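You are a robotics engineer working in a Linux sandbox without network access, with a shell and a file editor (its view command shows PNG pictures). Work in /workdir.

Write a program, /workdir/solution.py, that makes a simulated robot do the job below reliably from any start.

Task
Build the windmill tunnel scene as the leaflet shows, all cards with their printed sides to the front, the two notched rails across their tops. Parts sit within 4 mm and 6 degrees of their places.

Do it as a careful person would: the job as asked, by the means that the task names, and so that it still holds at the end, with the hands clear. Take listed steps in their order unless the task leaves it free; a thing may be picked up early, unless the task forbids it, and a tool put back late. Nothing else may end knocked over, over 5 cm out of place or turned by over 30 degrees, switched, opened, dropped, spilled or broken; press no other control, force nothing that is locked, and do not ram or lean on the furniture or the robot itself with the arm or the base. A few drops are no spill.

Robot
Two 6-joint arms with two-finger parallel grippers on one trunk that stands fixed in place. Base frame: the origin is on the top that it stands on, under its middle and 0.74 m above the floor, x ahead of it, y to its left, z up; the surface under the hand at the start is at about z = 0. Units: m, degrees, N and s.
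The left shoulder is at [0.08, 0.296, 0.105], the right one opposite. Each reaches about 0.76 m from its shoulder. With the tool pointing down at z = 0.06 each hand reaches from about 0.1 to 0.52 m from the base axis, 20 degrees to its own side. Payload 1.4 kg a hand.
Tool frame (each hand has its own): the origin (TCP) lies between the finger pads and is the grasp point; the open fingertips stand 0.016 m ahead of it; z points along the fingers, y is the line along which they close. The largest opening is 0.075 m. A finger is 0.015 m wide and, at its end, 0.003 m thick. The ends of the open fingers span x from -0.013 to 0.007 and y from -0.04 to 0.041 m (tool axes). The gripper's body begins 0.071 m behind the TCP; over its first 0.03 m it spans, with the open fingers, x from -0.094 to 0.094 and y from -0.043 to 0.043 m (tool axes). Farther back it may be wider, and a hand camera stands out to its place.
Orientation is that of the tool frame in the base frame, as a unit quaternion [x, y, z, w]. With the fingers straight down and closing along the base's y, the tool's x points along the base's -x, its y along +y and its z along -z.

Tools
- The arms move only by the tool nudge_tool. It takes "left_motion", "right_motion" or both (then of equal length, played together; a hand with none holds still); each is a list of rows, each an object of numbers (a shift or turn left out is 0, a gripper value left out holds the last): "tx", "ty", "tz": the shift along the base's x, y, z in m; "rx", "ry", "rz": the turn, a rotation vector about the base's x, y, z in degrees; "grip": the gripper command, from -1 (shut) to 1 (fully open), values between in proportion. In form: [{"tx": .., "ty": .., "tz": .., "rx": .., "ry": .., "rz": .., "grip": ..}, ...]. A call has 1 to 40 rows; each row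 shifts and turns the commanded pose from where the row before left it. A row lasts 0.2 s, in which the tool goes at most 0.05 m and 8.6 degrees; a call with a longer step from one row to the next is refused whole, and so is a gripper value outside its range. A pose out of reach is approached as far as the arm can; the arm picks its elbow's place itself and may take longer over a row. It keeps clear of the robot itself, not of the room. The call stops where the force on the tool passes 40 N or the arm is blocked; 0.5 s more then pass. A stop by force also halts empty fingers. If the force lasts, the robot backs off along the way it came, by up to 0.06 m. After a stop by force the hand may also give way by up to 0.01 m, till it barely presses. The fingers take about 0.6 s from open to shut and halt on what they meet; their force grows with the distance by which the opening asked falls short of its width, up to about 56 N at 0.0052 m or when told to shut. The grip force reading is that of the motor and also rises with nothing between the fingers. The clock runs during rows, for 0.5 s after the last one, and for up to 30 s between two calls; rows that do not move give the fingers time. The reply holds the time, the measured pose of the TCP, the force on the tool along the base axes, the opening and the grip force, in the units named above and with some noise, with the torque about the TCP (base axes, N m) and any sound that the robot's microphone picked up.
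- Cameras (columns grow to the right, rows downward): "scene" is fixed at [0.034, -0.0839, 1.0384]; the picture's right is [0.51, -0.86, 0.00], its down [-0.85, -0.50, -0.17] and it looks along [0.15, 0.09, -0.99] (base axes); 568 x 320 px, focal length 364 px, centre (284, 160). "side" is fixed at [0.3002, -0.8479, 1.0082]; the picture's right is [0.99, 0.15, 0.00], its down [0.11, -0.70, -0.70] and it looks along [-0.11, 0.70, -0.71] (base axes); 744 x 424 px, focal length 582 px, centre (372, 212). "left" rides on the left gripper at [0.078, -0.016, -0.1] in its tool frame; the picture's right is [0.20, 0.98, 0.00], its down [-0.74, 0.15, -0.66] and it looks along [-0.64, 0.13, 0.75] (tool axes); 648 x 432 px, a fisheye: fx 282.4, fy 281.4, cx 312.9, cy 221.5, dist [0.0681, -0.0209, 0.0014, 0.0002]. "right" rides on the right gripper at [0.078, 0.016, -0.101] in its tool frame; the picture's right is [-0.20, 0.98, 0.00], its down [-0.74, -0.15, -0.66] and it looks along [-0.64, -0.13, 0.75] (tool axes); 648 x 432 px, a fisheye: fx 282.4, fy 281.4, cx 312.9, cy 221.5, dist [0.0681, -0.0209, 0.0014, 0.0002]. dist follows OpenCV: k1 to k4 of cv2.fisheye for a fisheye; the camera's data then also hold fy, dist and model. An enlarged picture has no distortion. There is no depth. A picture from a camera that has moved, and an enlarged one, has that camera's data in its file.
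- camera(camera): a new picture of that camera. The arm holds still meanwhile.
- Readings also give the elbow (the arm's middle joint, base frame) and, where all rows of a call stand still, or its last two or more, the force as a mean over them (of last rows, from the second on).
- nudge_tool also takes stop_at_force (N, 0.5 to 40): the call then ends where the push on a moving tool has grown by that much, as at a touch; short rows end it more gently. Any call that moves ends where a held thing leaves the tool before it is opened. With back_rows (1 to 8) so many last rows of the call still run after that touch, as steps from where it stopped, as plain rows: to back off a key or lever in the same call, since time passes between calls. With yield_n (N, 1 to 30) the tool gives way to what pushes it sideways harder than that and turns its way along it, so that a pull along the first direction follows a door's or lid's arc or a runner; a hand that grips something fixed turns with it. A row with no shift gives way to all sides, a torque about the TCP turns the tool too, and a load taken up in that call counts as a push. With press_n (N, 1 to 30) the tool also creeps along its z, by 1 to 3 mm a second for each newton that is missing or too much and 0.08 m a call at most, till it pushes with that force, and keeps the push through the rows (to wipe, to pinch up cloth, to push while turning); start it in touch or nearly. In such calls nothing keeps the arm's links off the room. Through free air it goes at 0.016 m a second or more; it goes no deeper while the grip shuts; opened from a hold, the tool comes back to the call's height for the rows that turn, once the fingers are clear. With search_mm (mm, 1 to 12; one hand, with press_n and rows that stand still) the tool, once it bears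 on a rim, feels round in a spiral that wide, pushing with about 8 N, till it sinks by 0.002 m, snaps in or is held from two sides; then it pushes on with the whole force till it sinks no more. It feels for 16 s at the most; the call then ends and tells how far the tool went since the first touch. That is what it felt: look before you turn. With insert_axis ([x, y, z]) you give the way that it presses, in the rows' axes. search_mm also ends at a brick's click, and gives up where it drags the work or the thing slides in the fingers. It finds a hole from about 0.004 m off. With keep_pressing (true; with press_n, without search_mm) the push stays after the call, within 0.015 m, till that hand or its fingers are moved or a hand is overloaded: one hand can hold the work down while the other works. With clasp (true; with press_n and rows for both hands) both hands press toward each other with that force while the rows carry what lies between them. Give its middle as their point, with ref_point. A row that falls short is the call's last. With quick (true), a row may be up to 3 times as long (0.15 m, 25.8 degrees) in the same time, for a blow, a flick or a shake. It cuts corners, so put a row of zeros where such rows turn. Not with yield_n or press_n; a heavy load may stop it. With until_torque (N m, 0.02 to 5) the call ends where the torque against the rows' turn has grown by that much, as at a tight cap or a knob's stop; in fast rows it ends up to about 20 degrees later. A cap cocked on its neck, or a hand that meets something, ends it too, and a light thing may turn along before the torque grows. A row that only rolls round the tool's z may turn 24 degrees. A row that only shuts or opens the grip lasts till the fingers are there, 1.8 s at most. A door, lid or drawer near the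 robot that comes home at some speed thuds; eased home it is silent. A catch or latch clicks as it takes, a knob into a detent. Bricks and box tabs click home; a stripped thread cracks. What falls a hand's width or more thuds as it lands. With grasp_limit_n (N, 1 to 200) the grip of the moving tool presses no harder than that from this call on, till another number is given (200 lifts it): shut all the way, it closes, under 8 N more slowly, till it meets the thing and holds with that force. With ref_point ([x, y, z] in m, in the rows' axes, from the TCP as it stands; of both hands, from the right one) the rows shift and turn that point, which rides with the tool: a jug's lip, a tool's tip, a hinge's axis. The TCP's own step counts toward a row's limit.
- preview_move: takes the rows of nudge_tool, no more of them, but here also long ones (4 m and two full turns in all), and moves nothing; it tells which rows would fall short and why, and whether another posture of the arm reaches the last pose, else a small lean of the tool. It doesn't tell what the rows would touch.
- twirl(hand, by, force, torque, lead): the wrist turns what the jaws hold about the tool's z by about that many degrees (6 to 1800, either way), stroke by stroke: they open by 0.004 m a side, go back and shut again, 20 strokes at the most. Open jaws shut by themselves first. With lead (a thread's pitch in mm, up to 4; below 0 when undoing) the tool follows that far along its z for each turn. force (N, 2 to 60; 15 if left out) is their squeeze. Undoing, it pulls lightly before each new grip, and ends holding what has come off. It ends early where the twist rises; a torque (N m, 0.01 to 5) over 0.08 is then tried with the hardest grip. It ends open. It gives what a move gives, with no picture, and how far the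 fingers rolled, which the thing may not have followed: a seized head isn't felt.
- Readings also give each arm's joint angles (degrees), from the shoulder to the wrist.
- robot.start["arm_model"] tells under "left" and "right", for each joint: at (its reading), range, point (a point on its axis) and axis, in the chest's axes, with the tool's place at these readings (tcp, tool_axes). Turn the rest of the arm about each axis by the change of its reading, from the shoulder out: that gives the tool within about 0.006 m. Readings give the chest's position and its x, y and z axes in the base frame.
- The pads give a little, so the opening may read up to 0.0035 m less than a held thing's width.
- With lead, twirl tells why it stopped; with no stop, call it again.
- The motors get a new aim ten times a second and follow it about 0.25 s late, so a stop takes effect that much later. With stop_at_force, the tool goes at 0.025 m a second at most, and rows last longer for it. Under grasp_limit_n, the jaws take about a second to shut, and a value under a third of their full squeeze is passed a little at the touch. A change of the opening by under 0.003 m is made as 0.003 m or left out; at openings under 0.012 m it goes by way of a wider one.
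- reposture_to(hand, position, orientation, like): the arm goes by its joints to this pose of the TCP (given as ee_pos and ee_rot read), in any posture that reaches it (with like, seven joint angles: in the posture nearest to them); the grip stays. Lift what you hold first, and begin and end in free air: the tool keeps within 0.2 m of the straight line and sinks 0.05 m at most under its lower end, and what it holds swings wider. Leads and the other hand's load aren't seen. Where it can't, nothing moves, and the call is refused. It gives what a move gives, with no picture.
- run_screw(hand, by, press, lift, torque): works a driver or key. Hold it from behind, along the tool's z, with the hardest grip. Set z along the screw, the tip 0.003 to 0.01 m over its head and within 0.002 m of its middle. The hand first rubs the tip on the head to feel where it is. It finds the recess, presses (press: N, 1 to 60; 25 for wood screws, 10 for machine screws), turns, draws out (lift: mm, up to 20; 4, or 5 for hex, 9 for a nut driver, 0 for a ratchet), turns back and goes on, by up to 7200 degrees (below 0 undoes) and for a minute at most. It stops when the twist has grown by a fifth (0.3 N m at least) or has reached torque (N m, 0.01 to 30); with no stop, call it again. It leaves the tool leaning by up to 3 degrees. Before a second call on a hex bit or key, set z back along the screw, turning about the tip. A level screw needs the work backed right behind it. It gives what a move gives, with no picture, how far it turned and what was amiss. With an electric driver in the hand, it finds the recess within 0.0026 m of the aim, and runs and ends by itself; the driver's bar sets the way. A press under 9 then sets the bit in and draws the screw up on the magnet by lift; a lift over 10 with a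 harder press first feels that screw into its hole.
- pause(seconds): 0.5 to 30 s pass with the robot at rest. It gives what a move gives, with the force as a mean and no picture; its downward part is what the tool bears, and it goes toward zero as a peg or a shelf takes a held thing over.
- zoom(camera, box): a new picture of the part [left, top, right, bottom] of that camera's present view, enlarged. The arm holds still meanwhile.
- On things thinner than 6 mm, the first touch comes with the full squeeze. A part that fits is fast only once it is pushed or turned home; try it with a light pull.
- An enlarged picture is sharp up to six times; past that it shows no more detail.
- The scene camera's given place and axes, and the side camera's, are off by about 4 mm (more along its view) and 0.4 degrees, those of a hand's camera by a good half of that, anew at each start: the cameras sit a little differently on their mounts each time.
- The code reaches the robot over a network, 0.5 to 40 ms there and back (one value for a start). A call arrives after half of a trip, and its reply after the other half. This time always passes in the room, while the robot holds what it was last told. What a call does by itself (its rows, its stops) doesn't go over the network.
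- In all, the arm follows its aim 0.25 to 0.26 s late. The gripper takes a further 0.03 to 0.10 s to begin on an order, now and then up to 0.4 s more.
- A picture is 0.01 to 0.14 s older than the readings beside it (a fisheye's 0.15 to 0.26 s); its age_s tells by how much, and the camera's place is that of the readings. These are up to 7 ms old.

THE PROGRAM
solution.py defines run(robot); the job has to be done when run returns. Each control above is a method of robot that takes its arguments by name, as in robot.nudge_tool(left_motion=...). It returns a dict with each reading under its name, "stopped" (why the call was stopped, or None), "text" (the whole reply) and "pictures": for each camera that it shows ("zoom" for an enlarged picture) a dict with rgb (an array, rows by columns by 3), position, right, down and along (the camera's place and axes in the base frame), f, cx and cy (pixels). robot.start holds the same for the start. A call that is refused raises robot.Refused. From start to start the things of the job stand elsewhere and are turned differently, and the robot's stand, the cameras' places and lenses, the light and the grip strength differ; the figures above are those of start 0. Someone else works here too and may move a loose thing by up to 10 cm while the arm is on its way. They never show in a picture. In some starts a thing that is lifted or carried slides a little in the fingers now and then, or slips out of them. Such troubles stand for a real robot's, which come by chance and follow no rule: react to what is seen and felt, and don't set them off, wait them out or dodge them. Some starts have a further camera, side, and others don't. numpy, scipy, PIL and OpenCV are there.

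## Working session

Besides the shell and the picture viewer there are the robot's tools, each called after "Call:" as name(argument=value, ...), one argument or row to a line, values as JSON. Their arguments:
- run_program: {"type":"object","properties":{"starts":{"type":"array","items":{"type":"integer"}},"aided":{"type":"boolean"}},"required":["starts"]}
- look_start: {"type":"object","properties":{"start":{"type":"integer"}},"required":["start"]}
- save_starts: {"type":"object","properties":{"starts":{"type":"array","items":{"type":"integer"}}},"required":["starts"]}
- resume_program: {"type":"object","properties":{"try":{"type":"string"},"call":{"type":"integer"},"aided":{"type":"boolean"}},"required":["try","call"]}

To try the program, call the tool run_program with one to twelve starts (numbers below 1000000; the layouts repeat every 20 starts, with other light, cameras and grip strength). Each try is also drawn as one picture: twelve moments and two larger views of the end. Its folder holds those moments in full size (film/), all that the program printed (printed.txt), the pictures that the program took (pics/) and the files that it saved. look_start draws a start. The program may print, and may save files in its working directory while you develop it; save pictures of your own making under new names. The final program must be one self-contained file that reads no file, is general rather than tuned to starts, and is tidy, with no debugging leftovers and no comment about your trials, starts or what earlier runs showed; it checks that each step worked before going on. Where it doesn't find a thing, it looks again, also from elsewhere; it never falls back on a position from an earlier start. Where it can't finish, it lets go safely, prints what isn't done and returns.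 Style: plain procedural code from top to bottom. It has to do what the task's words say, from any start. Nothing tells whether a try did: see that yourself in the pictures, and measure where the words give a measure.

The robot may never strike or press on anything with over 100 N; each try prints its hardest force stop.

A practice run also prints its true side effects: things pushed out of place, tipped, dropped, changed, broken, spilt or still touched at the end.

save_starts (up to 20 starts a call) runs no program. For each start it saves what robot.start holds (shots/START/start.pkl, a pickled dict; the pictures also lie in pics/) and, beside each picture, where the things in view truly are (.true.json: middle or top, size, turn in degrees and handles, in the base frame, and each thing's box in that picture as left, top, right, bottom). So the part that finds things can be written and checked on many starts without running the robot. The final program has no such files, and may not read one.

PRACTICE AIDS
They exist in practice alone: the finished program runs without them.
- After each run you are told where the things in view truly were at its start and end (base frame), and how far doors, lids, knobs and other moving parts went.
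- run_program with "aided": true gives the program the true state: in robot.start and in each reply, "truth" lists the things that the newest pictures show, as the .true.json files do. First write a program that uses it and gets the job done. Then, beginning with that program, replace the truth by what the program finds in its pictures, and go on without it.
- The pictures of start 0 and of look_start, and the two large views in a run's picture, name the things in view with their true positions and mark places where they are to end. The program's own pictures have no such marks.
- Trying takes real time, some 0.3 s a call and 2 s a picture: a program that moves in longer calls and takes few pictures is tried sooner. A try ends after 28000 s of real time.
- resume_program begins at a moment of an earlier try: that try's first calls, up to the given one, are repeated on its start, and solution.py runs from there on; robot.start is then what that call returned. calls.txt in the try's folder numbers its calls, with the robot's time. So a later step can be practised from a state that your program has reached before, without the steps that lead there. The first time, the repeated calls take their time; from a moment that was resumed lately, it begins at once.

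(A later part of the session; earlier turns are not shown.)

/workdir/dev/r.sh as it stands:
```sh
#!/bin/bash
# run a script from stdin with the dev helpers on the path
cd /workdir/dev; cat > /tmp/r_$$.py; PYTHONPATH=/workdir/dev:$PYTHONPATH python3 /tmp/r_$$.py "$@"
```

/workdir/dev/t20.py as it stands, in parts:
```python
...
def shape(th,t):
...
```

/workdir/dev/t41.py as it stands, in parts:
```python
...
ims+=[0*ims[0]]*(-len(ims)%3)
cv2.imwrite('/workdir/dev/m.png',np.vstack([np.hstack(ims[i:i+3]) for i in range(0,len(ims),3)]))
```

Call:
run_program(
  starts=[112,114,116,118,119,120,121,122,127],
)

```text
start 112: the program ran to its end; ended at 938 s after 713 calls; force stops 0; side effects: none; picture: runs/028_start112/film.png
truly, at the start (base frame, m): slotted base middle [0.335, 0.102, 0.012], turned -83.0 degrees; cream arch card middle [0.429, 0.312, 0.063], turned -94.0 degrees; pink tulip card middle [0.368, -0.085, 0.063], turned -94.0 degrees; yellow fence card middle [0.357, 0.318, 0.063], turned -94.0 degrees; green tree card middle [0.404, -0.087, 0.063], turned -94.0 degrees; red windmill card middle [0.332, -0.082, 0.063], turned -94.0 degrees; blue sky card middle [0.393, 0.315, 0.063], turned -94.0 degrees; white title card middle [0.294, -0.079, 0.023], turned -94.0 degrees; battery tea light middle [0.139, 0.123, 0.018], turned 2.0 degrees; notched top rail middle [0.129, 0.234, 0.012], turned 0.0 degrees; notched top rail middle [0.191, 0.238, 0.012], turned 5.0 degrees; spacing stick middle [0.36, -0.29, 0.007], turned 0.0 degrees; spacing stick middle [0.36, -0.345, 0.007], turned 0.0 degrees; card rack middle [0.395, 0.315, 0.01], turned -94.0 degrees; letter d block middle [0.365, -0.417, 0.012], turned -90.0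 degrees; letter t block middle [0.44, -0.417, 0.012], turned -90.0 degrees
truly, at the end (base frame, m): slotted base middle [0.335, 0.102, 0.012], turned -83.0 degrees; cream arch card middle [0.27, 0.094, 0.066], turned -83.0 degrees; pink tulip card middle [0.292, 0.097, 0.066], turned -83.0 degrees; yellow fence card middle [0.313, 0.099, 0.066], turned -83.0 degrees; green tree card middle [0.335, 0.102, 0.066], turned -83.0 degrees; red windmill card middle [0.357, 0.105, 0.066], turned -83.0 degrees; blue sky card middle [0.379, 0.107, 0.066], turned -83.0 degrees; white title card middle [0.241, 0.091, 0.026], turned -83.0 degrees; battery tea light middle [0.416, 0.111, 0.033], turned 149.0 degrees; notched top rail middle [0.33, 0.056, 0.121], turned -83.0 degrees; notched top rail middle [0.319, 0.145, 0.121], turned 97.0 degrees; red clamp bar middle [0.238, -0.63, 0.005], turned -90.0 degrees; thumb nut middle [0.227, -0.48, 0.006], turned 90.0 degrees; brad tin middle [0.305, 0.655, 0.008], turned -80.0 degrees; letter e block middle [0.29, -0.485, 0.012], turned -90.0 degrees; letter n block middle [0.29, -0.417, 0.012], turned -90.0 degrees
The scene is built.

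start 114: the program ran to its end; ended at 891 s after 665 calls; force stops 0; side effects: none; picture: runs/028_start114/film.png
truly, at the start (base frame, m): slotted base middle [0.4, 0.101, 0.012], turned -85.0 degrees; cream arch card middle [0.445, 0.282, 0.063], turned -92.0 degrees; pink tulip card middle [0.426, -0.118, 0.063], turned -65.0 degrees; yellow fence card middle [0.373, 0.285, 0.063], turned -92.0 degrees; green tree card middle [0.458, -0.102, 0.063], turned -65.0 degrees; red windmill card middle [0.393, -0.133, 0.063], turned -65.0 degrees; blue sky card middle [0.409, 0.284, 0.063], turned -92.0 degrees; white title card middle [0.359, -0.149, 0.023], turned -65.0 degrees; battery tea light middle [0.155, 0.098, 0.018], turned -91.0 degrees; notched top rail middle [0.219, 0.293, 0.012], turned 28.0 degrees; notched top rail middle [0.31, 0.319, 0.012], turned 6.0 degrees; spacing stick middle [0.36, -0.29, 0.007], turned 0.0 degrees; spacing stick middle [0.36, -0.345, 0.007], turned 0.0 degrees; card rack middle [0.411, 0.283, 0.01], turned -92.0 degrees; letter d block middle [0.365, -0.417, 0.012], turned -90.0 degrees; letter t block middle [0.44, -0.417, 0.012], turned -90.0 degrees
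truly, at the end (base frame, m): slotted base middle [0.4, 0.101, 0.012], turned -85.0 degrees; cream arch card middle [0.334, 0.095, 0.066], turned -85.0 degrees; pink tulip card middle [0.356, 0.097, 0.066], turned -85.0 degrees; yellow fence card middle [0.378, 0.099, 0.066], turned -85.0 degrees; green tree card middle [0.4, 0.101, 0.066], turned -85.0 degrees; red windmill card middle [0.422, 0.103, 0.066], turned -85.0 degrees; blue sky card middle [0.444, 0.105, 0.066], turned -85.0 degrees; white title card middle [0.305, 0.093, 0.026], turned -85.0 degrees; battery tea light middle [0.48, 0.108, 0.033], turned -24.0 degrees; notched top rail middle [0.393, 0.055, 0.121], turned 95.0 degrees; notched top rail middle [0.385, 0.145, 0.121], turned -85.0 degrees; red clamp bar middle [0.238, -0.63, 0.005], turned -90.0 degrees; thumb nut middle [0.227, -0.48, 0.006], turned 90.0 degrees; letter e block middle [0.29, -0.485, 0.012], turned -90.0 degrees; brad tin middle [0.305, 0.655, 0.008], turned -80.0 degrees; letter n block middle [0.29, -0.417, 0.012], turned -90.0 degrees
The scene is built.

start 116: the program ran to its end; ended at 913 s after 684 calls; force stops 0; side effects: none; picture: runs/028_start116/film.png
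truly, at the start (base frame, m): slotted base middle [0.35, 0.089, 0.012], turned -86.0 degrees; cream arch card middle [0.437, 0.293, 0.063], turned -92.0 degrees; pink tulip card middle [0.434, -0.141, 0.063], turned -118.0 degrees; yellow fence card middle [0.365, 0.295, 0.063], turned -92.0 degrees; green tree card middle [0.466, -0.158, 0.063], turned -118.0 degrees; red windmill card middle [0.402, -0.124, 0.063], turned -118.0 degrees; blue sky card middle [0.401, 0.294, 0.063], turned -92.0 degrees; white title card middle [0.369, -0.106, 0.023], turned -118.0 degrees; battery tea light middle [0.201, -0.064, 0.018], turned -128.0 degrees; notched top rail middle [0.174, 0.159, 0.012], turned -9.0 degrees; notched top rail middle [0.268, 0.306, 0.012], turned 130.0 degrees; spacing stick middle [0.36, -0.29, 0.007], turned 0.0 degrees; spacing stick middle [0.36, -0.345, 0.007], turned 0.0 degrees; card rack middle [0.402, 0.294, 0.01], turned -92.0 degrees; letter d block middle [0.365, -0.417, 0.012], turned -90.0 degrees; letter t block middle [0.44, -0.417, 0.012], turned -90.0 degrees
truly, at the end (base frame, m): slotted base middle [0.35, 0.089, 0.012], turned -86.0 degrees; cream arch card middle [0.284, 0.083, 0.066], turned -86.0 degrees; pink tulip card middle [0.306, 0.085, 0.066], turned -85.0 degrees; yellow fence card middle [0.328, 0.087, 0.066], turned -86.0 degrees; green tree card middle [0.35, 0.088, 0.066], turned -86.0 degrees; red windmill card middle [0.372, 0.09, 0.066], turned -85.0 degrees; blue sky card middle [0.394, 0.092, 0.066], turned -86.0 degrees; white title card middle [0.255, 0.081, 0.026], turned -86.0 degrees; battery tea light middle [0.431, 0.095, 0.033], turned -104.0 degrees; notched top rail middle [0.343, 0.043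, 0.121], turned 95.0 degrees; notched top rail middle [0.335, 0.132, 0.121], turned 94.0 degrees; red clamp bar middle [0.238, -0.63, 0.005], turned -90.0 degrees; thumb nut middle [0.227, -0.48, 0.006], turned 90.0 degrees; brad tin middle [0.305, 0.655, 0.008], turned -80.0 degrees; letter e block middle [0.29, -0.485, 0.012], turned -90.0 degrees; fern stamp middle [0.305, 0.74, 0.009], turned -96.0 degrees
The scene is built.

start 118: the program ran to its end; ended at 876 s after 675 calls; force stops 0; side effects: none; picture: runs/028_start118/film.png
truly, at the start (base frame, m): slotted base middle [0.332, 0.091, 0.012], turned -91.0 degrees; cream arch card middle [0.424, 0.284, 0.063], turned -99.0 degrees; pink tulip card middle [0.382, -0.137, 0.063], turned -80.0 degrees; yellow fence card middle [0.353, 0.295, 0.063], turned -99.0 degrees; green tree card middle [0.418, -0.131, 0.063], turned -80.0 degrees; red windmill card middle [0.347, -0.143, 0.063], turned -80.0 degrees; blue sky card middle [0.388, 0.29, 0.063], turned -99.0 degrees; white title card middle [0.31, -0.15, 0.023], turned -80.0 degrees; battery tea light middle [0.186, -0.083, 0.018], turned -97.0 degrees; notched top rail middle [0.201, 0.279, 0.012], turned 2.0 degrees; notched top rail middle [0.254, 0.297, 0.012], turned 5.0 degrees; spacing stick middle [0.36, -0.29, 0.007], turned 0.0 degrees; spacing stick middle [0.36, -0.345, 0.007], turned 0.0 degrees; card rack middle [0.39, 0.289, 0.01], turned -99.0 degrees; letter d block middle [0.365, -0.417, 0.012], turned -90.0 degrees; letter t block middle [0.44, -0.417, 0.012], turned -90.0 degrees
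truly, at the end (base frame, m): slotted base middle [0.332, 0.091, 0.012], turned -91.0 degrees; cream arch card middle [0.267, 0.092, 0.066], turned -91.0 degrees; pink tulip card middle [0.289, 0.092, 0.066], turned -92.0 degrees; yellow fence card middle [0.31, 0.091, 0.066], turned -92.0 degrees; green tree card middle [0.332, 0.091, 0.066], turned -92.0 degrees; red windmill card middle [0.354, 0.09, 0.066], turned -92.0 degrees; blue sky card middle [0.377, 0.09, 0.066], turned -92.0 degrees; white title card middle [0.237, 0.093, 0.026], turned -91.0 degrees; battery tea light middle [0.414, 0.089, 0.033], turned 121.0 degrees; notched top rail middle [0.323, 0.136, 0.121], turned -92.0 degrees; notched top rail middle [0.321, 0.046, 0.121], turned 88.0 degrees; thumb nut middle [0.227, -0.48, 0.006], turned 90.0 degrees; red clamp bar middle [0.238, -0.63, 0.005], turned -90.0 degrees; letter e block middle [0.29, -0.485, 0.012], turned -90.0 degrees; letter n block middle [0.29, -0.417, 0.012], turned -90.0 degrees; brad tin middle [0.305, 0.655, 0.008], turned -80.0 degrees
The scene is built.

start 119: the program ran to its end; ended at 925 s after 698 calls; force stops 0; side effects: none; picture: runs/028_start119/film.png
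truly, at the start (base frame, m): slotted base middle [0.338, 0.151, 0.012], turned -96.0 degrees; cream arch card middle [0.407, 0.335, 0.063], turned -104.0 degrees; pink tulip card middle [0.384, -0.048, 0.063], turned -104.0 degrees; yellow fence card middle [0.337, 0.353, 0.063], turned -104.0 degrees; green tree card middle [0.419, -0.057, 0.063], turned -104.0 degrees; red windmill card middle [0.349, -0.039, 0.063], turned -104.0 degrees; blue sky card middle [0.372, 0.344, 0.063], turned -104.0 degrees; white title card middle [0.312, -0.03, 0.023], turned -104.0 degrees; battery tea light middle [0.153, -0.022, 0.018], turned -109.0 degrees; notched top rail middle [0.173, 0.25, 0.012], turned -169.0 degrees; notched top rail middle [0.249, 0.323, 0.012], turned 24.0 degrees; letter t block middle [0.39, -0.367, 0.012], turned -90.0 degrees; spacing stick middle [0.31, -0.295, 0.007], turned 0.0 degrees; spacing stick middle [0.31, -0.24, 0.007], turned 0.0 degrees; letter d block middle [0.315, -0.367, 0.012], turned -90.0 degrees; letter a block middle [0.39, -0.435, 0.012], turned -90.0 degrees
truly, at the end (base frame, m): slotted base middle [0.338, 0.151, 0.012], turned -96.0 degrees; cream arch card middle [0.273, 0.158, 0.066], turned -96.0 degrees; pink tulip card middle [0.295, 0.156, 0.066], turned -96.0 degrees; yellow fence card middle [0.317, 0.153, 0.066], turned -96.0 degrees; green tree card middle [0.339, 0.151, 0.066], turned -96.0 degrees; red windmill card middle [0.36, 0.149, 0.066], turned -96.0 degrees; blue sky card middle [0.382, 0.146, 0.066], turned -96.0 degrees; white title card middle [0.244, 0.162, 0.026], turned -96.0 degrees; battery tea light middle [0.42, 0.142, 0.033], turned -95.0 degrees; notched top rail middle [0.322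, 0.107, 0.121], turned 84.0 degrees; notched top rail middle [0.333, 0.197, 0.121], turned 84.0 degrees; red clamp bar middle [0.188, -0.58, 0.005], turned -90.0 degrees; thumb nut middle [0.177, -0.43, 0.006], turned 90.0 degrees; letter e block middle [0.24, -0.435, 0.012], turned -90.0 degrees; brad tin middle [0.255, 0.705, 0.008], turned -80.0 degrees; letter n block middle [0.24, -0.367, 0.012], turned -90.0 degrees
Setback: the fingers don't get round the rail 2
The scene is built.

start 120: the program ran to its end; ended at 931 s after 697 calls; force stops 0; side effects: none; picture: runs/028_start120/film.png
truly, at the start (base frame, m): slotted base middle [0.353, 0.106, 0.012], turned -89.0 degrees; cream arch card middle [0.392, 0.311, 0.063], turned -67.0 degrees; pink tulip card middle [0.32, -0.136, 0.063], turned -56.0 degrees; yellow fence card middle [0.325, 0.284, 0.063], turned -67.0 degrees; green tree card middle [0.35, -0.116, 0.063], turned -56.0 degrees; red windmill card middle [0.291, -0.157, 0.063], turned -56.0 degrees; blue sky card middle [0.358, 0.298, 0.063], turned -67.0 degrees; white title card middle [0.26, -0.178, 0.023], turned -56.0 degrees; battery tea light middle [0.077, 0.074, 0.018], turned -74.0 degrees; notched top rail middle [0.161, 0.311, 0.012], turned 22.0 degrees; notched top rail middle [0.222, 0.279, 0.012], turned 1.0 degrees; card rack middle [0.36, 0.298, 0.01], turned -67.0 degrees; spacing stick middle [0.31, -0.29, 0.007], turned 0.0 degrees; spacing stick middle [0.31, -0.345, 0.007], turned 0.0 degrees; letter t block middle [0.39, -0.417, 0.012], turned -90.0 degrees; letter d block middle [0.315, -0.417, 0.012], turned -90.0 degrees
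truly, at the end (base frame, m): slotted base middle [0.353, 0.106, 0.012], turned -89.0 degrees; cream arch card middle [0.287, 0.105, 0.066], turned -89.0 degrees; pink tulip card middle [0.309, 0.105, 0.066], turned -89.0 degrees; yellow fence card middle [0.331, 0.105, 0.066], turned -89.0 degrees; green tree card middle [0.353, 0.106, 0.066], turned -89.0 degrees; red windmill card middle [0.375, 0.106, 0.066], turned -89.0 degrees; blue sky card middle [0.397, 0.106, 0.066], turned -89.0 degrees; white title card middle [0.258, 0.104, 0.026], turned -89.0 degrees; battery tea light middle [0.433, 0.107, 0.033], turned -173.0 degrees; notched top rail middle [0.343, 0.06, 0.121], turned -90.0 degrees; notched top rail middle [0.341, 0.15, 0.121], turned 91.0 degrees; red clamp bar middle [0.188, -0.63, 0.005], turned -90.0 degrees; thumb nut middle [0.177, -0.48, 0.006], turned 90.0 degrees; brad tin middle [0.255, 0.655, 0.008], turned -80.0 degrees; letter e block middle [0.24, -0.485, 0.012], turned -90.0 degrees; letter n block middle [0.24, -0.417, 0.012], turned -90.0 degrees
truly, parts that move: teal mailer right inner wall turns from 90 (shut) to 0 (open) degrees: -0 at the start, -0 to -0 on the way, -0 at the end
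The scene is built.

start 121: the program ran to its end; ended at 887 s after 682 calls; force stops 0; side effects: none; picture: runs/028_start121/film.png
truly, at the start (base frame, m): slotted base middle [0.325, 0.128, 0.012], turned -94.0 degrees; cream arch card middle [0.416, 0.345, 0.063], turned -107.0 degrees; pink tulip card middle [0.395, -0.088, 0.063], turned -101.0 degrees; yellow fence card middle [0.347, 0.366, 0.063], turned -107.0 degrees; green tree card middle [0.43, -0.095, 0.063], turned -101.0 degrees; red windmill card middle [0.359, -0.081, 0.063], turned -101.0 degrees; blue sky card middle [0.381, 0.356, 0.063], turned -107.0 degrees; white title card middle [0.322, -0.074, 0.023], turned -101.0 degrees; battery tea light middle [0.086, 0.083, 0.018], turned -95.0 degrees; notched top rail middle [0.165, 0.32, 0.012], turned -16.0 degrees; notched top rail middle [0.262, 0.303, 0.012], turned 172.0 degrees; letter t block middle [0.39, -0.367, 0.012], turned -90.0 degrees; spacing stick middle [0.31, -0.295, 0.007], turned 0.0 degrees; spacing stick middle [0.31, -0.24, 0.007], turned 0.0 degrees; letter d block middle [0.315, -0.367, 0.012], turned -90.0 degrees; letter a block middle [0.39, -0.435, 0.012], turned -90.0 degrees
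truly, at the end (base frame, m): slotted base middle [0.325, 0.128, 0.012], turned -94.0 degrees; cream arch card middle [0.259, 0.132, 0.066], turned -94.0 degrees; pink tulip card middle [0.281, 0.131, 0.066], turned -94.0 degrees; yellow fence card middle [0.303, 0.129, 0.066], turned -94.0 degrees; green tree card middle [0.325, 0.127, 0.066], turned -94.0 degrees; red windmill card middle [0.347, 0.126, 0.066], turned -94.0 degrees; blue sky card middle [0.369, 0.125, 0.066], turned -94.0 degrees; white title card middle [0.23, 0.134, 0.026], turned -94.0 degrees; battery tea light middle [0.406, 0.123, 0.033], turned 161.0 degrees; notched top rail middle [0.311, 0.083, 0.121], turned -94.0 degrees; notched top rail middle [0.317, 0.173, 0.121], turned -94.0 degrees; red clamp bar middle [0.188, -0.58, 0.005], turned -90.0 degrees; thumb nut middle [0.177, -0.43, 0.006], turned 90.0 degrees; letter e block middle [0.24, -0.435, 0.012], turned -90.0 degrees; brad tin middle [0.255, 0.705, 0.008], turned -80.0 degrees; letter n block middle [0.24, -0.367, 0.012], turned -90.0 degrees
The scene is built.

start 122: the program ran to its end; ended at 967 s after 806 calls; force stops 0; side effects: none; picture: runs/028_start122/film.png
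truly, at the start (base frame, m): slotted base middle [0.382, 0.072, 0.012], turned -89.0 degrees; cream arch card middle [0.422, 0.277, 0.063], turned -87.0 degrees; pink tulip card middle [0.363, -0.132, 0.063], turned -103.0 degrees; yellow fence card middle [0.35, 0.273, 0.063], turned -87.0 degrees; green tree card middle [0.398, -0.14, 0.063], turned -103.0 degrees; red windmill card middle [0.328, -0.124, 0.063], turned -103.0 degrees; blue sky card middle [0.386, 0.275, 0.063], turned -87.0 degrees; white title card middle [0.291, -0.116, 0.023], turned -103.0 degrees; battery tea light middle [0.176, -0.065, 0.018], turned -136.0 degrees; notched top rail middle [0.194, 0.3, 0.012], turned 32.0 degrees; notched top rail middle [0.288, 0.28, 0.012], turned 178.0 degrees; card rack middle [0.388, 0.275, 0.01], turned -87.0 degrees; spacing stick middle [0.36, -0.29, 0.007], turned 0.0 degrees; spacing stick middle [0.36, -0.345, 0.007], turned 0.0 degrees; letter d block middle [0.365, -0.417, 0.012], turned -90.0 degrees; letter t block middle [0.44, -0.417, 0.012], turned -90.0 degrees
truly, at the end (base frame, m): slotted base middle [0.382, 0.072, 0.012], turned -89.0 degrees; cream arch card middle [0.316, 0.07, 0.066], turned -89.0 degrees; pink tulip card middle [0.338, 0.071, 0.066], turned -89.0 degrees; yellow fence card middle [0.36, 0.071, 0.066], turned -89.0 degrees; green tree card middle [0.382, 0.071, 0.066], turned -89.0 degrees; red windmill card middle [0.404, 0.072, 0.066], turned -89.0 degrees; blue sky card middle [0.426, 0.072, 0.066], turned -89.0 degrees; white title card middle [0.287, 0.071, 0.026], turned -89.0 degrees; battery tea light middle [0.463, 0.074, 0.033], turned 65.0 degrees; notched top rail middle [0.372, 0.026, 0.121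], turned 91.0 degrees; notched top rail middle [0.371, 0.116, 0.121], turned -89.0 degrees; red clamp bar middle [0.238, -0.63, 0.005], turned -90.0 degrees; thumb nut middle [0.227, -0.48, 0.006], turned 90.0 degrees; brad tin middle [0.305, 0.655, 0.008], turned -80.0 degrees; letter e block middle [0.29, -0.485, 0.012], turned -90.0 degrees; fern stamp middle [0.305, 0.74, 0.009], turned -96.0 degrees
The scene is built.

start 127: the program ran to its end; ended at 1684 s after 1203 calls; force stops 0; side effects: none; picture: runs/028_start127/film.png
truly, at the start (base frame, m): slotted base middle [0.331, 0.051, 0.012], turned 83.0 degrees; cream arch card middle [0.418, 0.245, 0.063], turned -94.0 degrees; pink tulip card middle [0.369, -0.177, 0.063], turned -112.0 degrees; yellow fence card middle [0.346, 0.25, 0.063], turned -94.0 degrees; green tree card middle [0.403, -0.19, 0.063], turned -112.0 degrees; red windmill card middle [0.336, -0.163, 0.063], turned -112.0 degrees; blue sky card middle [0.382, 0.247, 0.063], turned -94.0 degrees; white title card middle [0.301, -0.149, 0.023], turned -112.0 degrees; battery tea light middle [0.154, 0.115, 0.018], turned 16.0 degrees; notched top rail middle [0.195, 0.232, 0.012], turned -13.0 degrees; notched top rail middle [0.28, 0.223, 0.012], turned 16.0 degrees; card rack middle [0.384, 0.247, 0.01], turned -94.0 degrees; spacing stick middle [0.31, -0.34, 0.007], turned 0.0 degrees; spacing stick middle [0.31, -0.395, 0.007], turned 0.0 degrees; card rack middle [0.351, -0.169, 0.01], turned -112.0 degrees; letter t block middle [0.39, -0.467, 0.012], turned -90.0 degrees
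truly, at the end (base frame, m): slotted base middle [0.331, 0.051, 0.012], turned 83.0 degrees; cream arch card middle [0.397, 0.042, 0.066], turned 83.0 degrees; pink tulip card middle [0.375, 0.045, 0.066], turned 83.0 degrees; yellow fence card middle [0.353, 0.048, 0.066], turned 83.0 degrees; green tree card middle [0.332, 0.05, 0.066], turned 83.0 degrees; red windmill card middle [0.31, 0.053, 0.066], turned 83.0 degrees; blue sky card middle [0.288, 0.055, 0.066], turned 83.0 degrees; white title card middle [0.426, 0.039, 0.026], turned 83.0 degrees; battery tea light middle [0.251, 0.061, 0.033], turned -91.0 degrees; notched top rail middle [0.337, 0.004, 0.121], turned 83.0 degrees; notched top rail middle [0.348, 0.093, 0.121], turned 83.0 degrees; thumb nut middle [0.177, -0.53, 0.006], turned 90.0 degrees; red clamp bar middle [0.188, -0.68, 0.005], turned -90.0 degrees; brad tin middle [0.255, 0.605, 0.008], turned -80.0 degrees; letter e block middle [0.24, -0.535, 0.012], turned -90.0 degrees; fern stamp middle [0.255, 0.69, 0.009], turned -96.0 degrees
Setback: the rail 2 isn't where it was
Setback: the rail 2 isn't where it was
Setback: the rail 2 isn't where it was
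Setback: the rail 2 isn't where it was
Setback: the rail 2 isn't where it was
The scene is built.
```

```bash
cd /workdir && dev/r.sh <<'EOF'
import cv2, glob, json, numpy as np
d = "/workdir/runs/027_start108/"
calls = {int(l.split()[0]): l.split() for l in open(d + "calls.txt") if l[0].isdigit()}
print([(n, c[1]) for n, c in calls.items() if c[3] == "zoom" and all(calls.get(n + k, [0] * 4)[3] == "zoom" for k in range(6)) and calls[n - 1][3] != "zoom"])
tiles = []
for f in sorted(glob.glob(d + "film/*.png")):
    im = cv2.imread(f); h, w = im.shape[:2]
    t = cv2.resize(im[int(h * .15):int(h * .8), int(w * .15):int(w * .6)], (420, 340), interpolation=cv2.INTER_CUBIC)
    cv2.putText(t, f.split("_")[-1][:-4], (4, 18), 0, .6, (255, 255, 255), 2); tiles.append(t)
cv2.imwrite("/workdir/dev/m.png", np.vstack([np.hstack(tiles[i:i + 3]) for i in (6, 9)]))
EOF
```

```text
[(3, '10.1'), (36, '90.0'), (628, '808.8')]
```

View /workdir/dev/m.png

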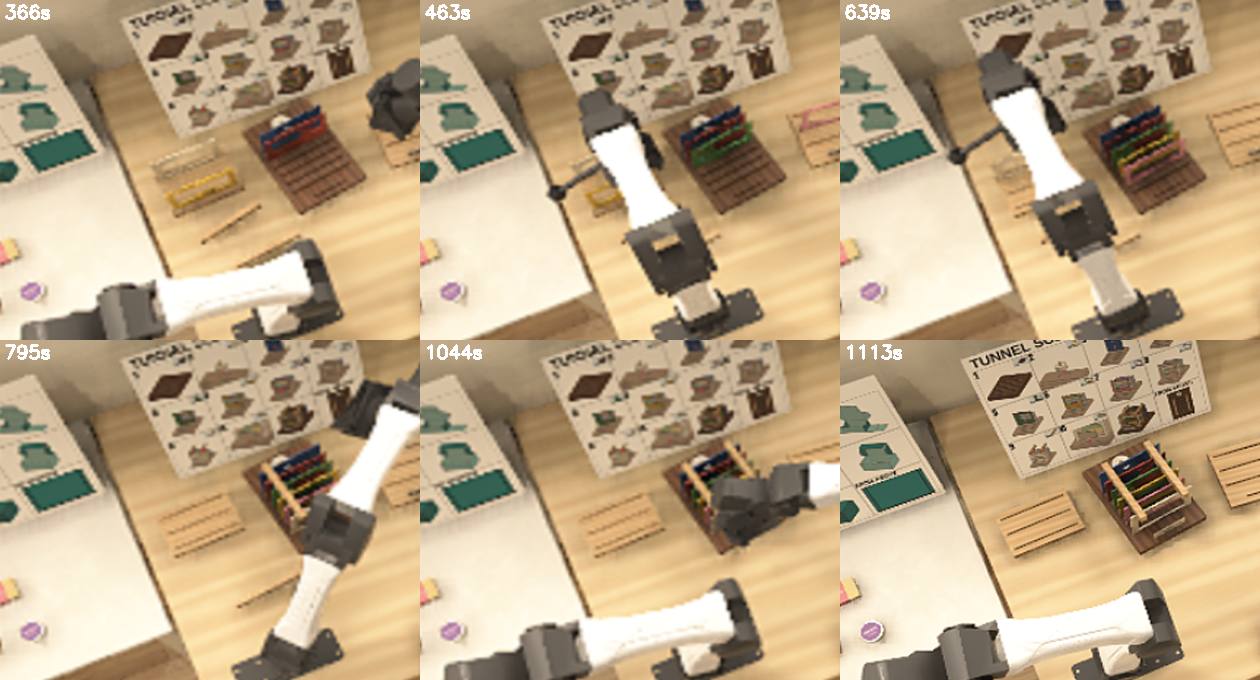

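```bash
cd /workdir; dev/r.sh <<'EOF'
import cv2, glob, json, numpy as np, os
d = "/workdir/runs/028_start127/"
calls = {int(l.split()[0]): l.split() for l in open(d + "calls.txt") if l[0].isdigit()}
S = [n for n, c in calls.items() if c[3] == "zoom" and all(calls.get(n + k, [0] * 4)[3] == "zoom" for k in range(6)) and calls[n - 1][3] != "zoom"]
print([(n, calls[n][1]) for n in S])
print(" ".join("%d%s" % (n, calls[n][3][0]) for n in range(S[2] - 14, S[4]) if calls[n][3][0] != "p"))
print([os.path.basename(f) for f in sorted(glob.glob(d + "pics/*.png"))][-50:])
EOF
```

```text
[(3, '9.9'), (35, '96.3'), (884, '1129.2'), (910, '1185.5'), (936, '1246.5'), (959, '1292.2'), (982, '1340.1')]
870n 871z 872n 881n 882z 883n 884z 885z 886z 887z 888z 889z 890n 891z 892n 893n 894z 895n 896n 897z 898n 907n 908z 909n 910z 911z 912z 913z 914z 915z 916n 917z 918n 919n 920z 921n 922n 923z 924n 933n 934z 935n
['727_zoom.png', '740_zoom.png', '764_zoom.png', '765_zoom.png', '770_zoom.png', '772_zoom.png', '793_zoom.png', '796_zoom.png', '807_zoom.png', '827_zoom.png', '828_zoom.png', '835_zoom.png', '861_zoom.png', '863_zoom.png', '874_zoom.png', '876_zoom.png', '894_zoom.png', '895_zoom.png', '900_zoom.png', '915_zoom.png', '921_zoom.png', '923_zoom.png', '935_zoom.png', '937_zoom.png', '938_zoom.png', '939_zoom.png', '940_zoom.png', '941_zoom.png', '942_zoom.png', '944_zoom.png', '947_zoom.png', '950_zoom.png', '961_zoom.png', '964_zoom.png', '965_zoom.png', '966_zoom.png', '967_zoom.png', '968_zoom.png', '969_zoom.png', '971_zoom.png', '974_zoom.png', '977_zoom.png', '988_zoom.png', '990_zoom.png', '991_zoom.png', '992_zoom.png', '993_zoom.png', '994_zoom.png', '995_zoom.png', '998_zoom.png']
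```

```bash
cd /workdir && cmp solution.py dev/solution_027.py && echo same && cat src/i_do.py
```

```text
same


# ---------------------------------------------------------------- taking and setting a part

# What to add to the aim, across and along the slot, when a part has not gone in.
RETRIES = np.array([(0, 0), (0, 0), (0, 1.6), (0, -1.6), (1.2, 0), (-1.2, 0), (0, 3), (0, -3)]) * MM


def hover(cell, arm, T, pivot, opening=None):
    """Travels to pose T, or as near to it as the joints and a safe gap to all things allow."""
    spots = [leaning(arm, T @ shift(y=side * MM), pivot) for side in (0, 6, -6, 12, -12)]
    spots = [q for q in spots if q is not None]
    if not spots:
        raise Trouble("out of the %s arm's reach" % arm["side"])
    gaps = clearance(cell, arm, spots, opening or arm["opening"], load_of(arm))
    travel(cell, arm, spots[np.minimum(gaps, 11 * MM).round(3).argmax()], opening)


def reachable(arm, T, pivot):
    """Pose T, leaned about a point of the tool as far as the joints need."""
    q = leaning(arm, T, moved(T, pivot), 0.7 * DEG)
    if q is None:
        raise Trouble("out of the %s arm's reach" % arm["side"])
    return tool_at(arm, q)


def take(cell, arm, item, grasp):
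    kind, holder = item["kind"], cell["things"][item["on"] or item["name"]]
    if kind == "rail" and go_watch(cell, arm, item, 0.2, 0.27):     # from right above, a rail hardly stands out
        look_at(cell, arm, item, holder)
    low, high = best_way(cell, arm, item, seat_of(cell, item), grasp)
    overlap = item["shape"]["high"][2] - moved(grasp, TIP * Z)[2]
    above = shift(z=overlap + (16 if kind in ("card", "title") else 34) * MM)
    goal = pose_of(cell, seat_of(cell, item)) @ low @ grasp
    for _ in range(3):
        hover(cell, arm, above @ goal, moved(above @ goal, TIP * Z), OPENING[kind])
        look_at(cell, arm, item, holder)
        note("  found", item["name"], "%.2f" % item["match"], (pose_of(cell, seat_of(cell, item)) @ low @ grasp - goal)[:3, 3] / MM)
        if item["match"] < 0.35:
            if kind in ("light", "rail") and item["on"]:
                item.update(T=level(item["T"]), on=None, missed=1)
            raise Missing("the %s isn't where it was" % item["name"])
        goal = pose_of(cell, seat_of(cell, item)) @ low @ grasp
        if miss_at(tool_of(arm), above @ goal, FINGERTIPS) < 25 * MM:
            break
    astride = shift(*(moved(item["T"] @ grasp, TIP * Z) - moved(goal, TIP * Z))) @ goal
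    for rise, tolerance, weights, step in ((overlap + 4 * MM, 1.2, (0.5, 1, 0.3), 8), (0, 1, (0.7, 1, 0.7), 5)):
        aim = reachable(arm, shift(z=rise) @ astride, TIP * Z)
        if steer(cell, arm, aim, FINGERTIPS, tolerance * MM, weights, step * MM) > 3.5 * MM:
            withdraw(cell, arm, item)
            raise Trouble("the fingers don't get round the %s" % item["name"])
    steer(cell, arm, goal, FINGERTIPS, 1 * MM, (0.6, 1, 0.6))
    set_grip(cell, arm, 0)
    note("took", item["name"], "opening %.1f" % (arm["opening"] / MM))
    if not -4 * MM < arm["opening"] - thickness_of(item) < 1.5 * MM or arm["opening"] < 0.5 * MM:
        set_grip(cell, arm, OPENING[kind])
        withdraw(cell, arm, item)
        raise Trouble("the fingers have missed the %s" % item["name"])
    in_hand = slid_to(inv(grasp), inv(tool_of(arm)) @ item["T"])
    out = pose_of(cell, seat_of(cell, item)) @ high @ inv(in_hand)
    arm.update(held=item, in_hand=in_hand, as_taken=in_hand)
    item["on"] = None
    steer(cell, arm, out, moved(in_hand, foot_of(item)), 2 * MM, step=4 * MM, rounds=2)


def line_up(cell, arm, seat, offset, watcher):
    """Brings the held part, by sight, right over its seat. Gives its lowest and highest pose on the way in."""
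    item, holder, watched = arm["held"], cell["things"].get(seat[0]), False
    for look in range(5):
        view = look_at(cell, arm, item, holder)
        fit_held(cell, arm, view, bool(watcher) and (watched or look == 0))
        if look == 0:
            if watcher:
                watched = watch_held(cell, arm, holder)
                fit_held(cell, arm, view, watched)
            low, high = best_way(cell, arm, item, seat, inv(arm["in_hand"]))
        goal = pose_of(cell, seat) @ offset @ high
        off = moved(inv(goal) @ item["T"], foot_of(item)) - foot_of(item)
        note("  look", (off / MM).round(1).tolist())
        if look and abs(off[:, :2]).max() < 1.6 * MM and np.ptp(off[:, 2]) < 2.5 * MM:
            break
        steer(cell, arm, goal @ inv(arm["in_hand"]), moved(arm["in_hand"], foot_of(item)), 0.8 * MM, (0.6, 1, 0.3))
    return low, high


def seen_in_seat(cell, watcher, item, seat, *spreads):
    """The part's pose in its seat's frame, as a free arm's camera sees it; None where it isn't plain."""
    middle = shift(z=item["shape"]["high"][2] / 2)
    plays = [(middle if i else np.eye(4), spread) for i, spread in enumerate(spreads)]
    T = watch(cell, watcher, item, cell["things"][seat[0]], plays)
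    if T is not None:
        note("  over", ((moved(inv(pose_of(cell, seat)) @ T, foot_of(item)) - foot_of(item)) / MM).round(1).tolist(), rotvec(inv(pose_of(cell, seat)) @ T) / DEG)
        return inv(pose_of(cell, seat)) @ T


def lower_into(cell, arm, seat, watcher):
    """Lines the held part up and lowers it into its seat; lifts it and tries again where it doesn't go in."""
    item = arm["held"]
    tool_for = lambda T: pose_of(cell, seat) @ T @ inv(arm["in_hand"])
    for across, along in RETRIES:
        offset = shift(across, along) if item["kind"] != "rail" else shift(along, across)
        low, high = line_up(cell, arm, seat, offset, watcher)
        beyond = tool_for(shift(z=-2 * MM) @ low)
        left = press_down(cell, arm, tool_for(offset @ high), beyond, arm["in_hand"][:3, 3]) - 2 * MM
        note("  left %.1f" % (left / MM))
        if watcher and item["kind"] == "title":                     # it may have been pushed up between the pads
            if (seen := seen_in_seat(cell, watcher, item, seat, (0.7, 1.2, 3, 2, 1, 0.5))) is not None:
                left = max(left, moved(seen, foot_of(item))[:, 2].max() - low[2, 3] - 0.5 * MM)
        if left < (6 * MM if item["kind"] == "light" else max(0.4 * (high[2, 3] - low[2, 3] - 4 * MM), 1.5 * MM)):
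            return
        steer(cell, arm, tool_for(shift(z=4 * MM) @ high), moved(arm["in_hand"], foot_of(item)), 2 * MM, rounds=3)
    raise Trouble("the %s doesn't go into its place" % item["name"])


def draw_upright(cell, arm, watcher, rail, seat):
    """The cards may all lean one way in their slots. The rail, still in the fingers, draws them upright."""
    for _ in range(4):
        seen = seen_in_seat(cell, watcher, rail, seat, (3, 1, 1, 0.4, 0.4, 0.4))
        if seen is None or abs(seen[0, 3]) < 1 * MM:
            break
        note("  UPRIGHT", seen[0, 3] / MM)
        goal = shift(*-seen[0, 3] * pose_of(cell, seat)[:3, 0]) @ tool_of(arm)
        steer(cell, arm, goal, FINGERTIPS, 0.8 * MM, (1, 0.5, 0.5), 2 * MM, 4)


def withdraw(cell, arm, item):
    """Draws the open fingers up off the part."""
    rise = max(corners_of(item)[:, 2].max() - moved(tool_of(arm), TIP * Z)[2], 0) + 8 * MM
    steer(cell, arm, reachable(arm, shift(z=rise) @ tool_of(arm), TIP * Z), FINGERTIPS, 3 * MM, step=5 * MM, rounds=2)


# How far a part may be from its seat when it hasn't gone home: in mm and degrees, like PLAY.
AMISS = dict(card=(0.7, 2, 5, 2.5, 2.5, 0.5), title=(1, 4, 5, 9, 4, 0.5),
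             rail=(3, 3, 6, 7, 3, 1), light=(4, 4, 4, 6, 6, 0))


def check_seat(cell, item, watcher=None):
    """Makes sure that a part stands all the way down in its place on the base, looking from elsewhere if need be."""
    kind, seat, item["home"] = item["kind"], ("base", item["place"]), False
    allowance = np.array([2.5 if kind == "rail" else 4, 4, 3.5]) * MM
    elsewhere = [(arm, distance) for distance in (0.28, 0.22) for arm in nearest_arms(cell, item)]
    for arm, distance in [(watcher, None)] * bool(watcher) + elsewhere:
        if distance:
            park(cell)
        if distance is None or go_watch(cell, arm, item, distance, distance + 0.06):
            if (seen := seen_in_seat(cell, arm, item, seat, PLAY[kind], AMISS[kind])) is not None:
                item["home"] = (abs(moved(seen, foot_of(item)) - foot_of(item)) < allowance).all()
                if not item["home"]:
                    item.update(T=pose_of(cell, seat) @ seen, rest=seat[1] @ seen)
                    raise Trouble("the %s isn't all the way home" % item["name"])
                return
    raise Missing("the %s isn't to be seen in its place" % item["name"])


def set_down(cell, arm, seat):
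    """Sets the held part into the seat. Gives the other arm if that has it in view."""
    item, watcher = arm["held"], other_arm(cell, arm)
    T = shift(z=11 * MM) @ pose_of(cell, seat) @ best_way(cell, arm, item, seat, inv(arm["in_hand"]))[1]
    hover(cell, arm, T @ inv(arm["in_hand"]), T[:3, 3])
    if not seat[0] or item["kind"] == "light" or not go_watch(cell, watcher, item):
        watcher = None
    lower_into(cell, arm, seat, watcher)
    arm["held"] = None
    item.update(T=pose_of(cell, seat), on=seat[0], rest=seat[1], failures=[])
    if item["kind"] == "rail" and seat[0]:
        with suppress(Trouble):
            draw_upright(cell, arm, watcher or arm, item, seat)
    set_grip(cell, arm, OPENING[item["kind"]])
    withdraw(cell, arm, item)
    look_at(cell, arm, item, cell["things"][seat[0] or item["name"]])
    note("  set", item["name"], "match %.2f" % item["match"], (inv(pose_of(cell, seat)) @ item["T"])[:3, 3] / MM, rotvec(inv(pose_of(cell, seat)) @ item["T"]) / DEG)
    return watcher


def follow_fall(cell, item):
    """A part that slips out right over a seat falls into it. Any other has to be looked for."""
    for seat in places_of(cell, item["name"]) + stations(cell, item):
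        if seat[0] and miss_at(level(pose_of(cell, seat)), level(item["T"]), foot_of(item)) < 6 * MM:
            item.update(T=pose_of(cell, seat), on=seat[0], rest=seat[1])
            return
    item.update(T=level(item["T"]), missed=1)
```

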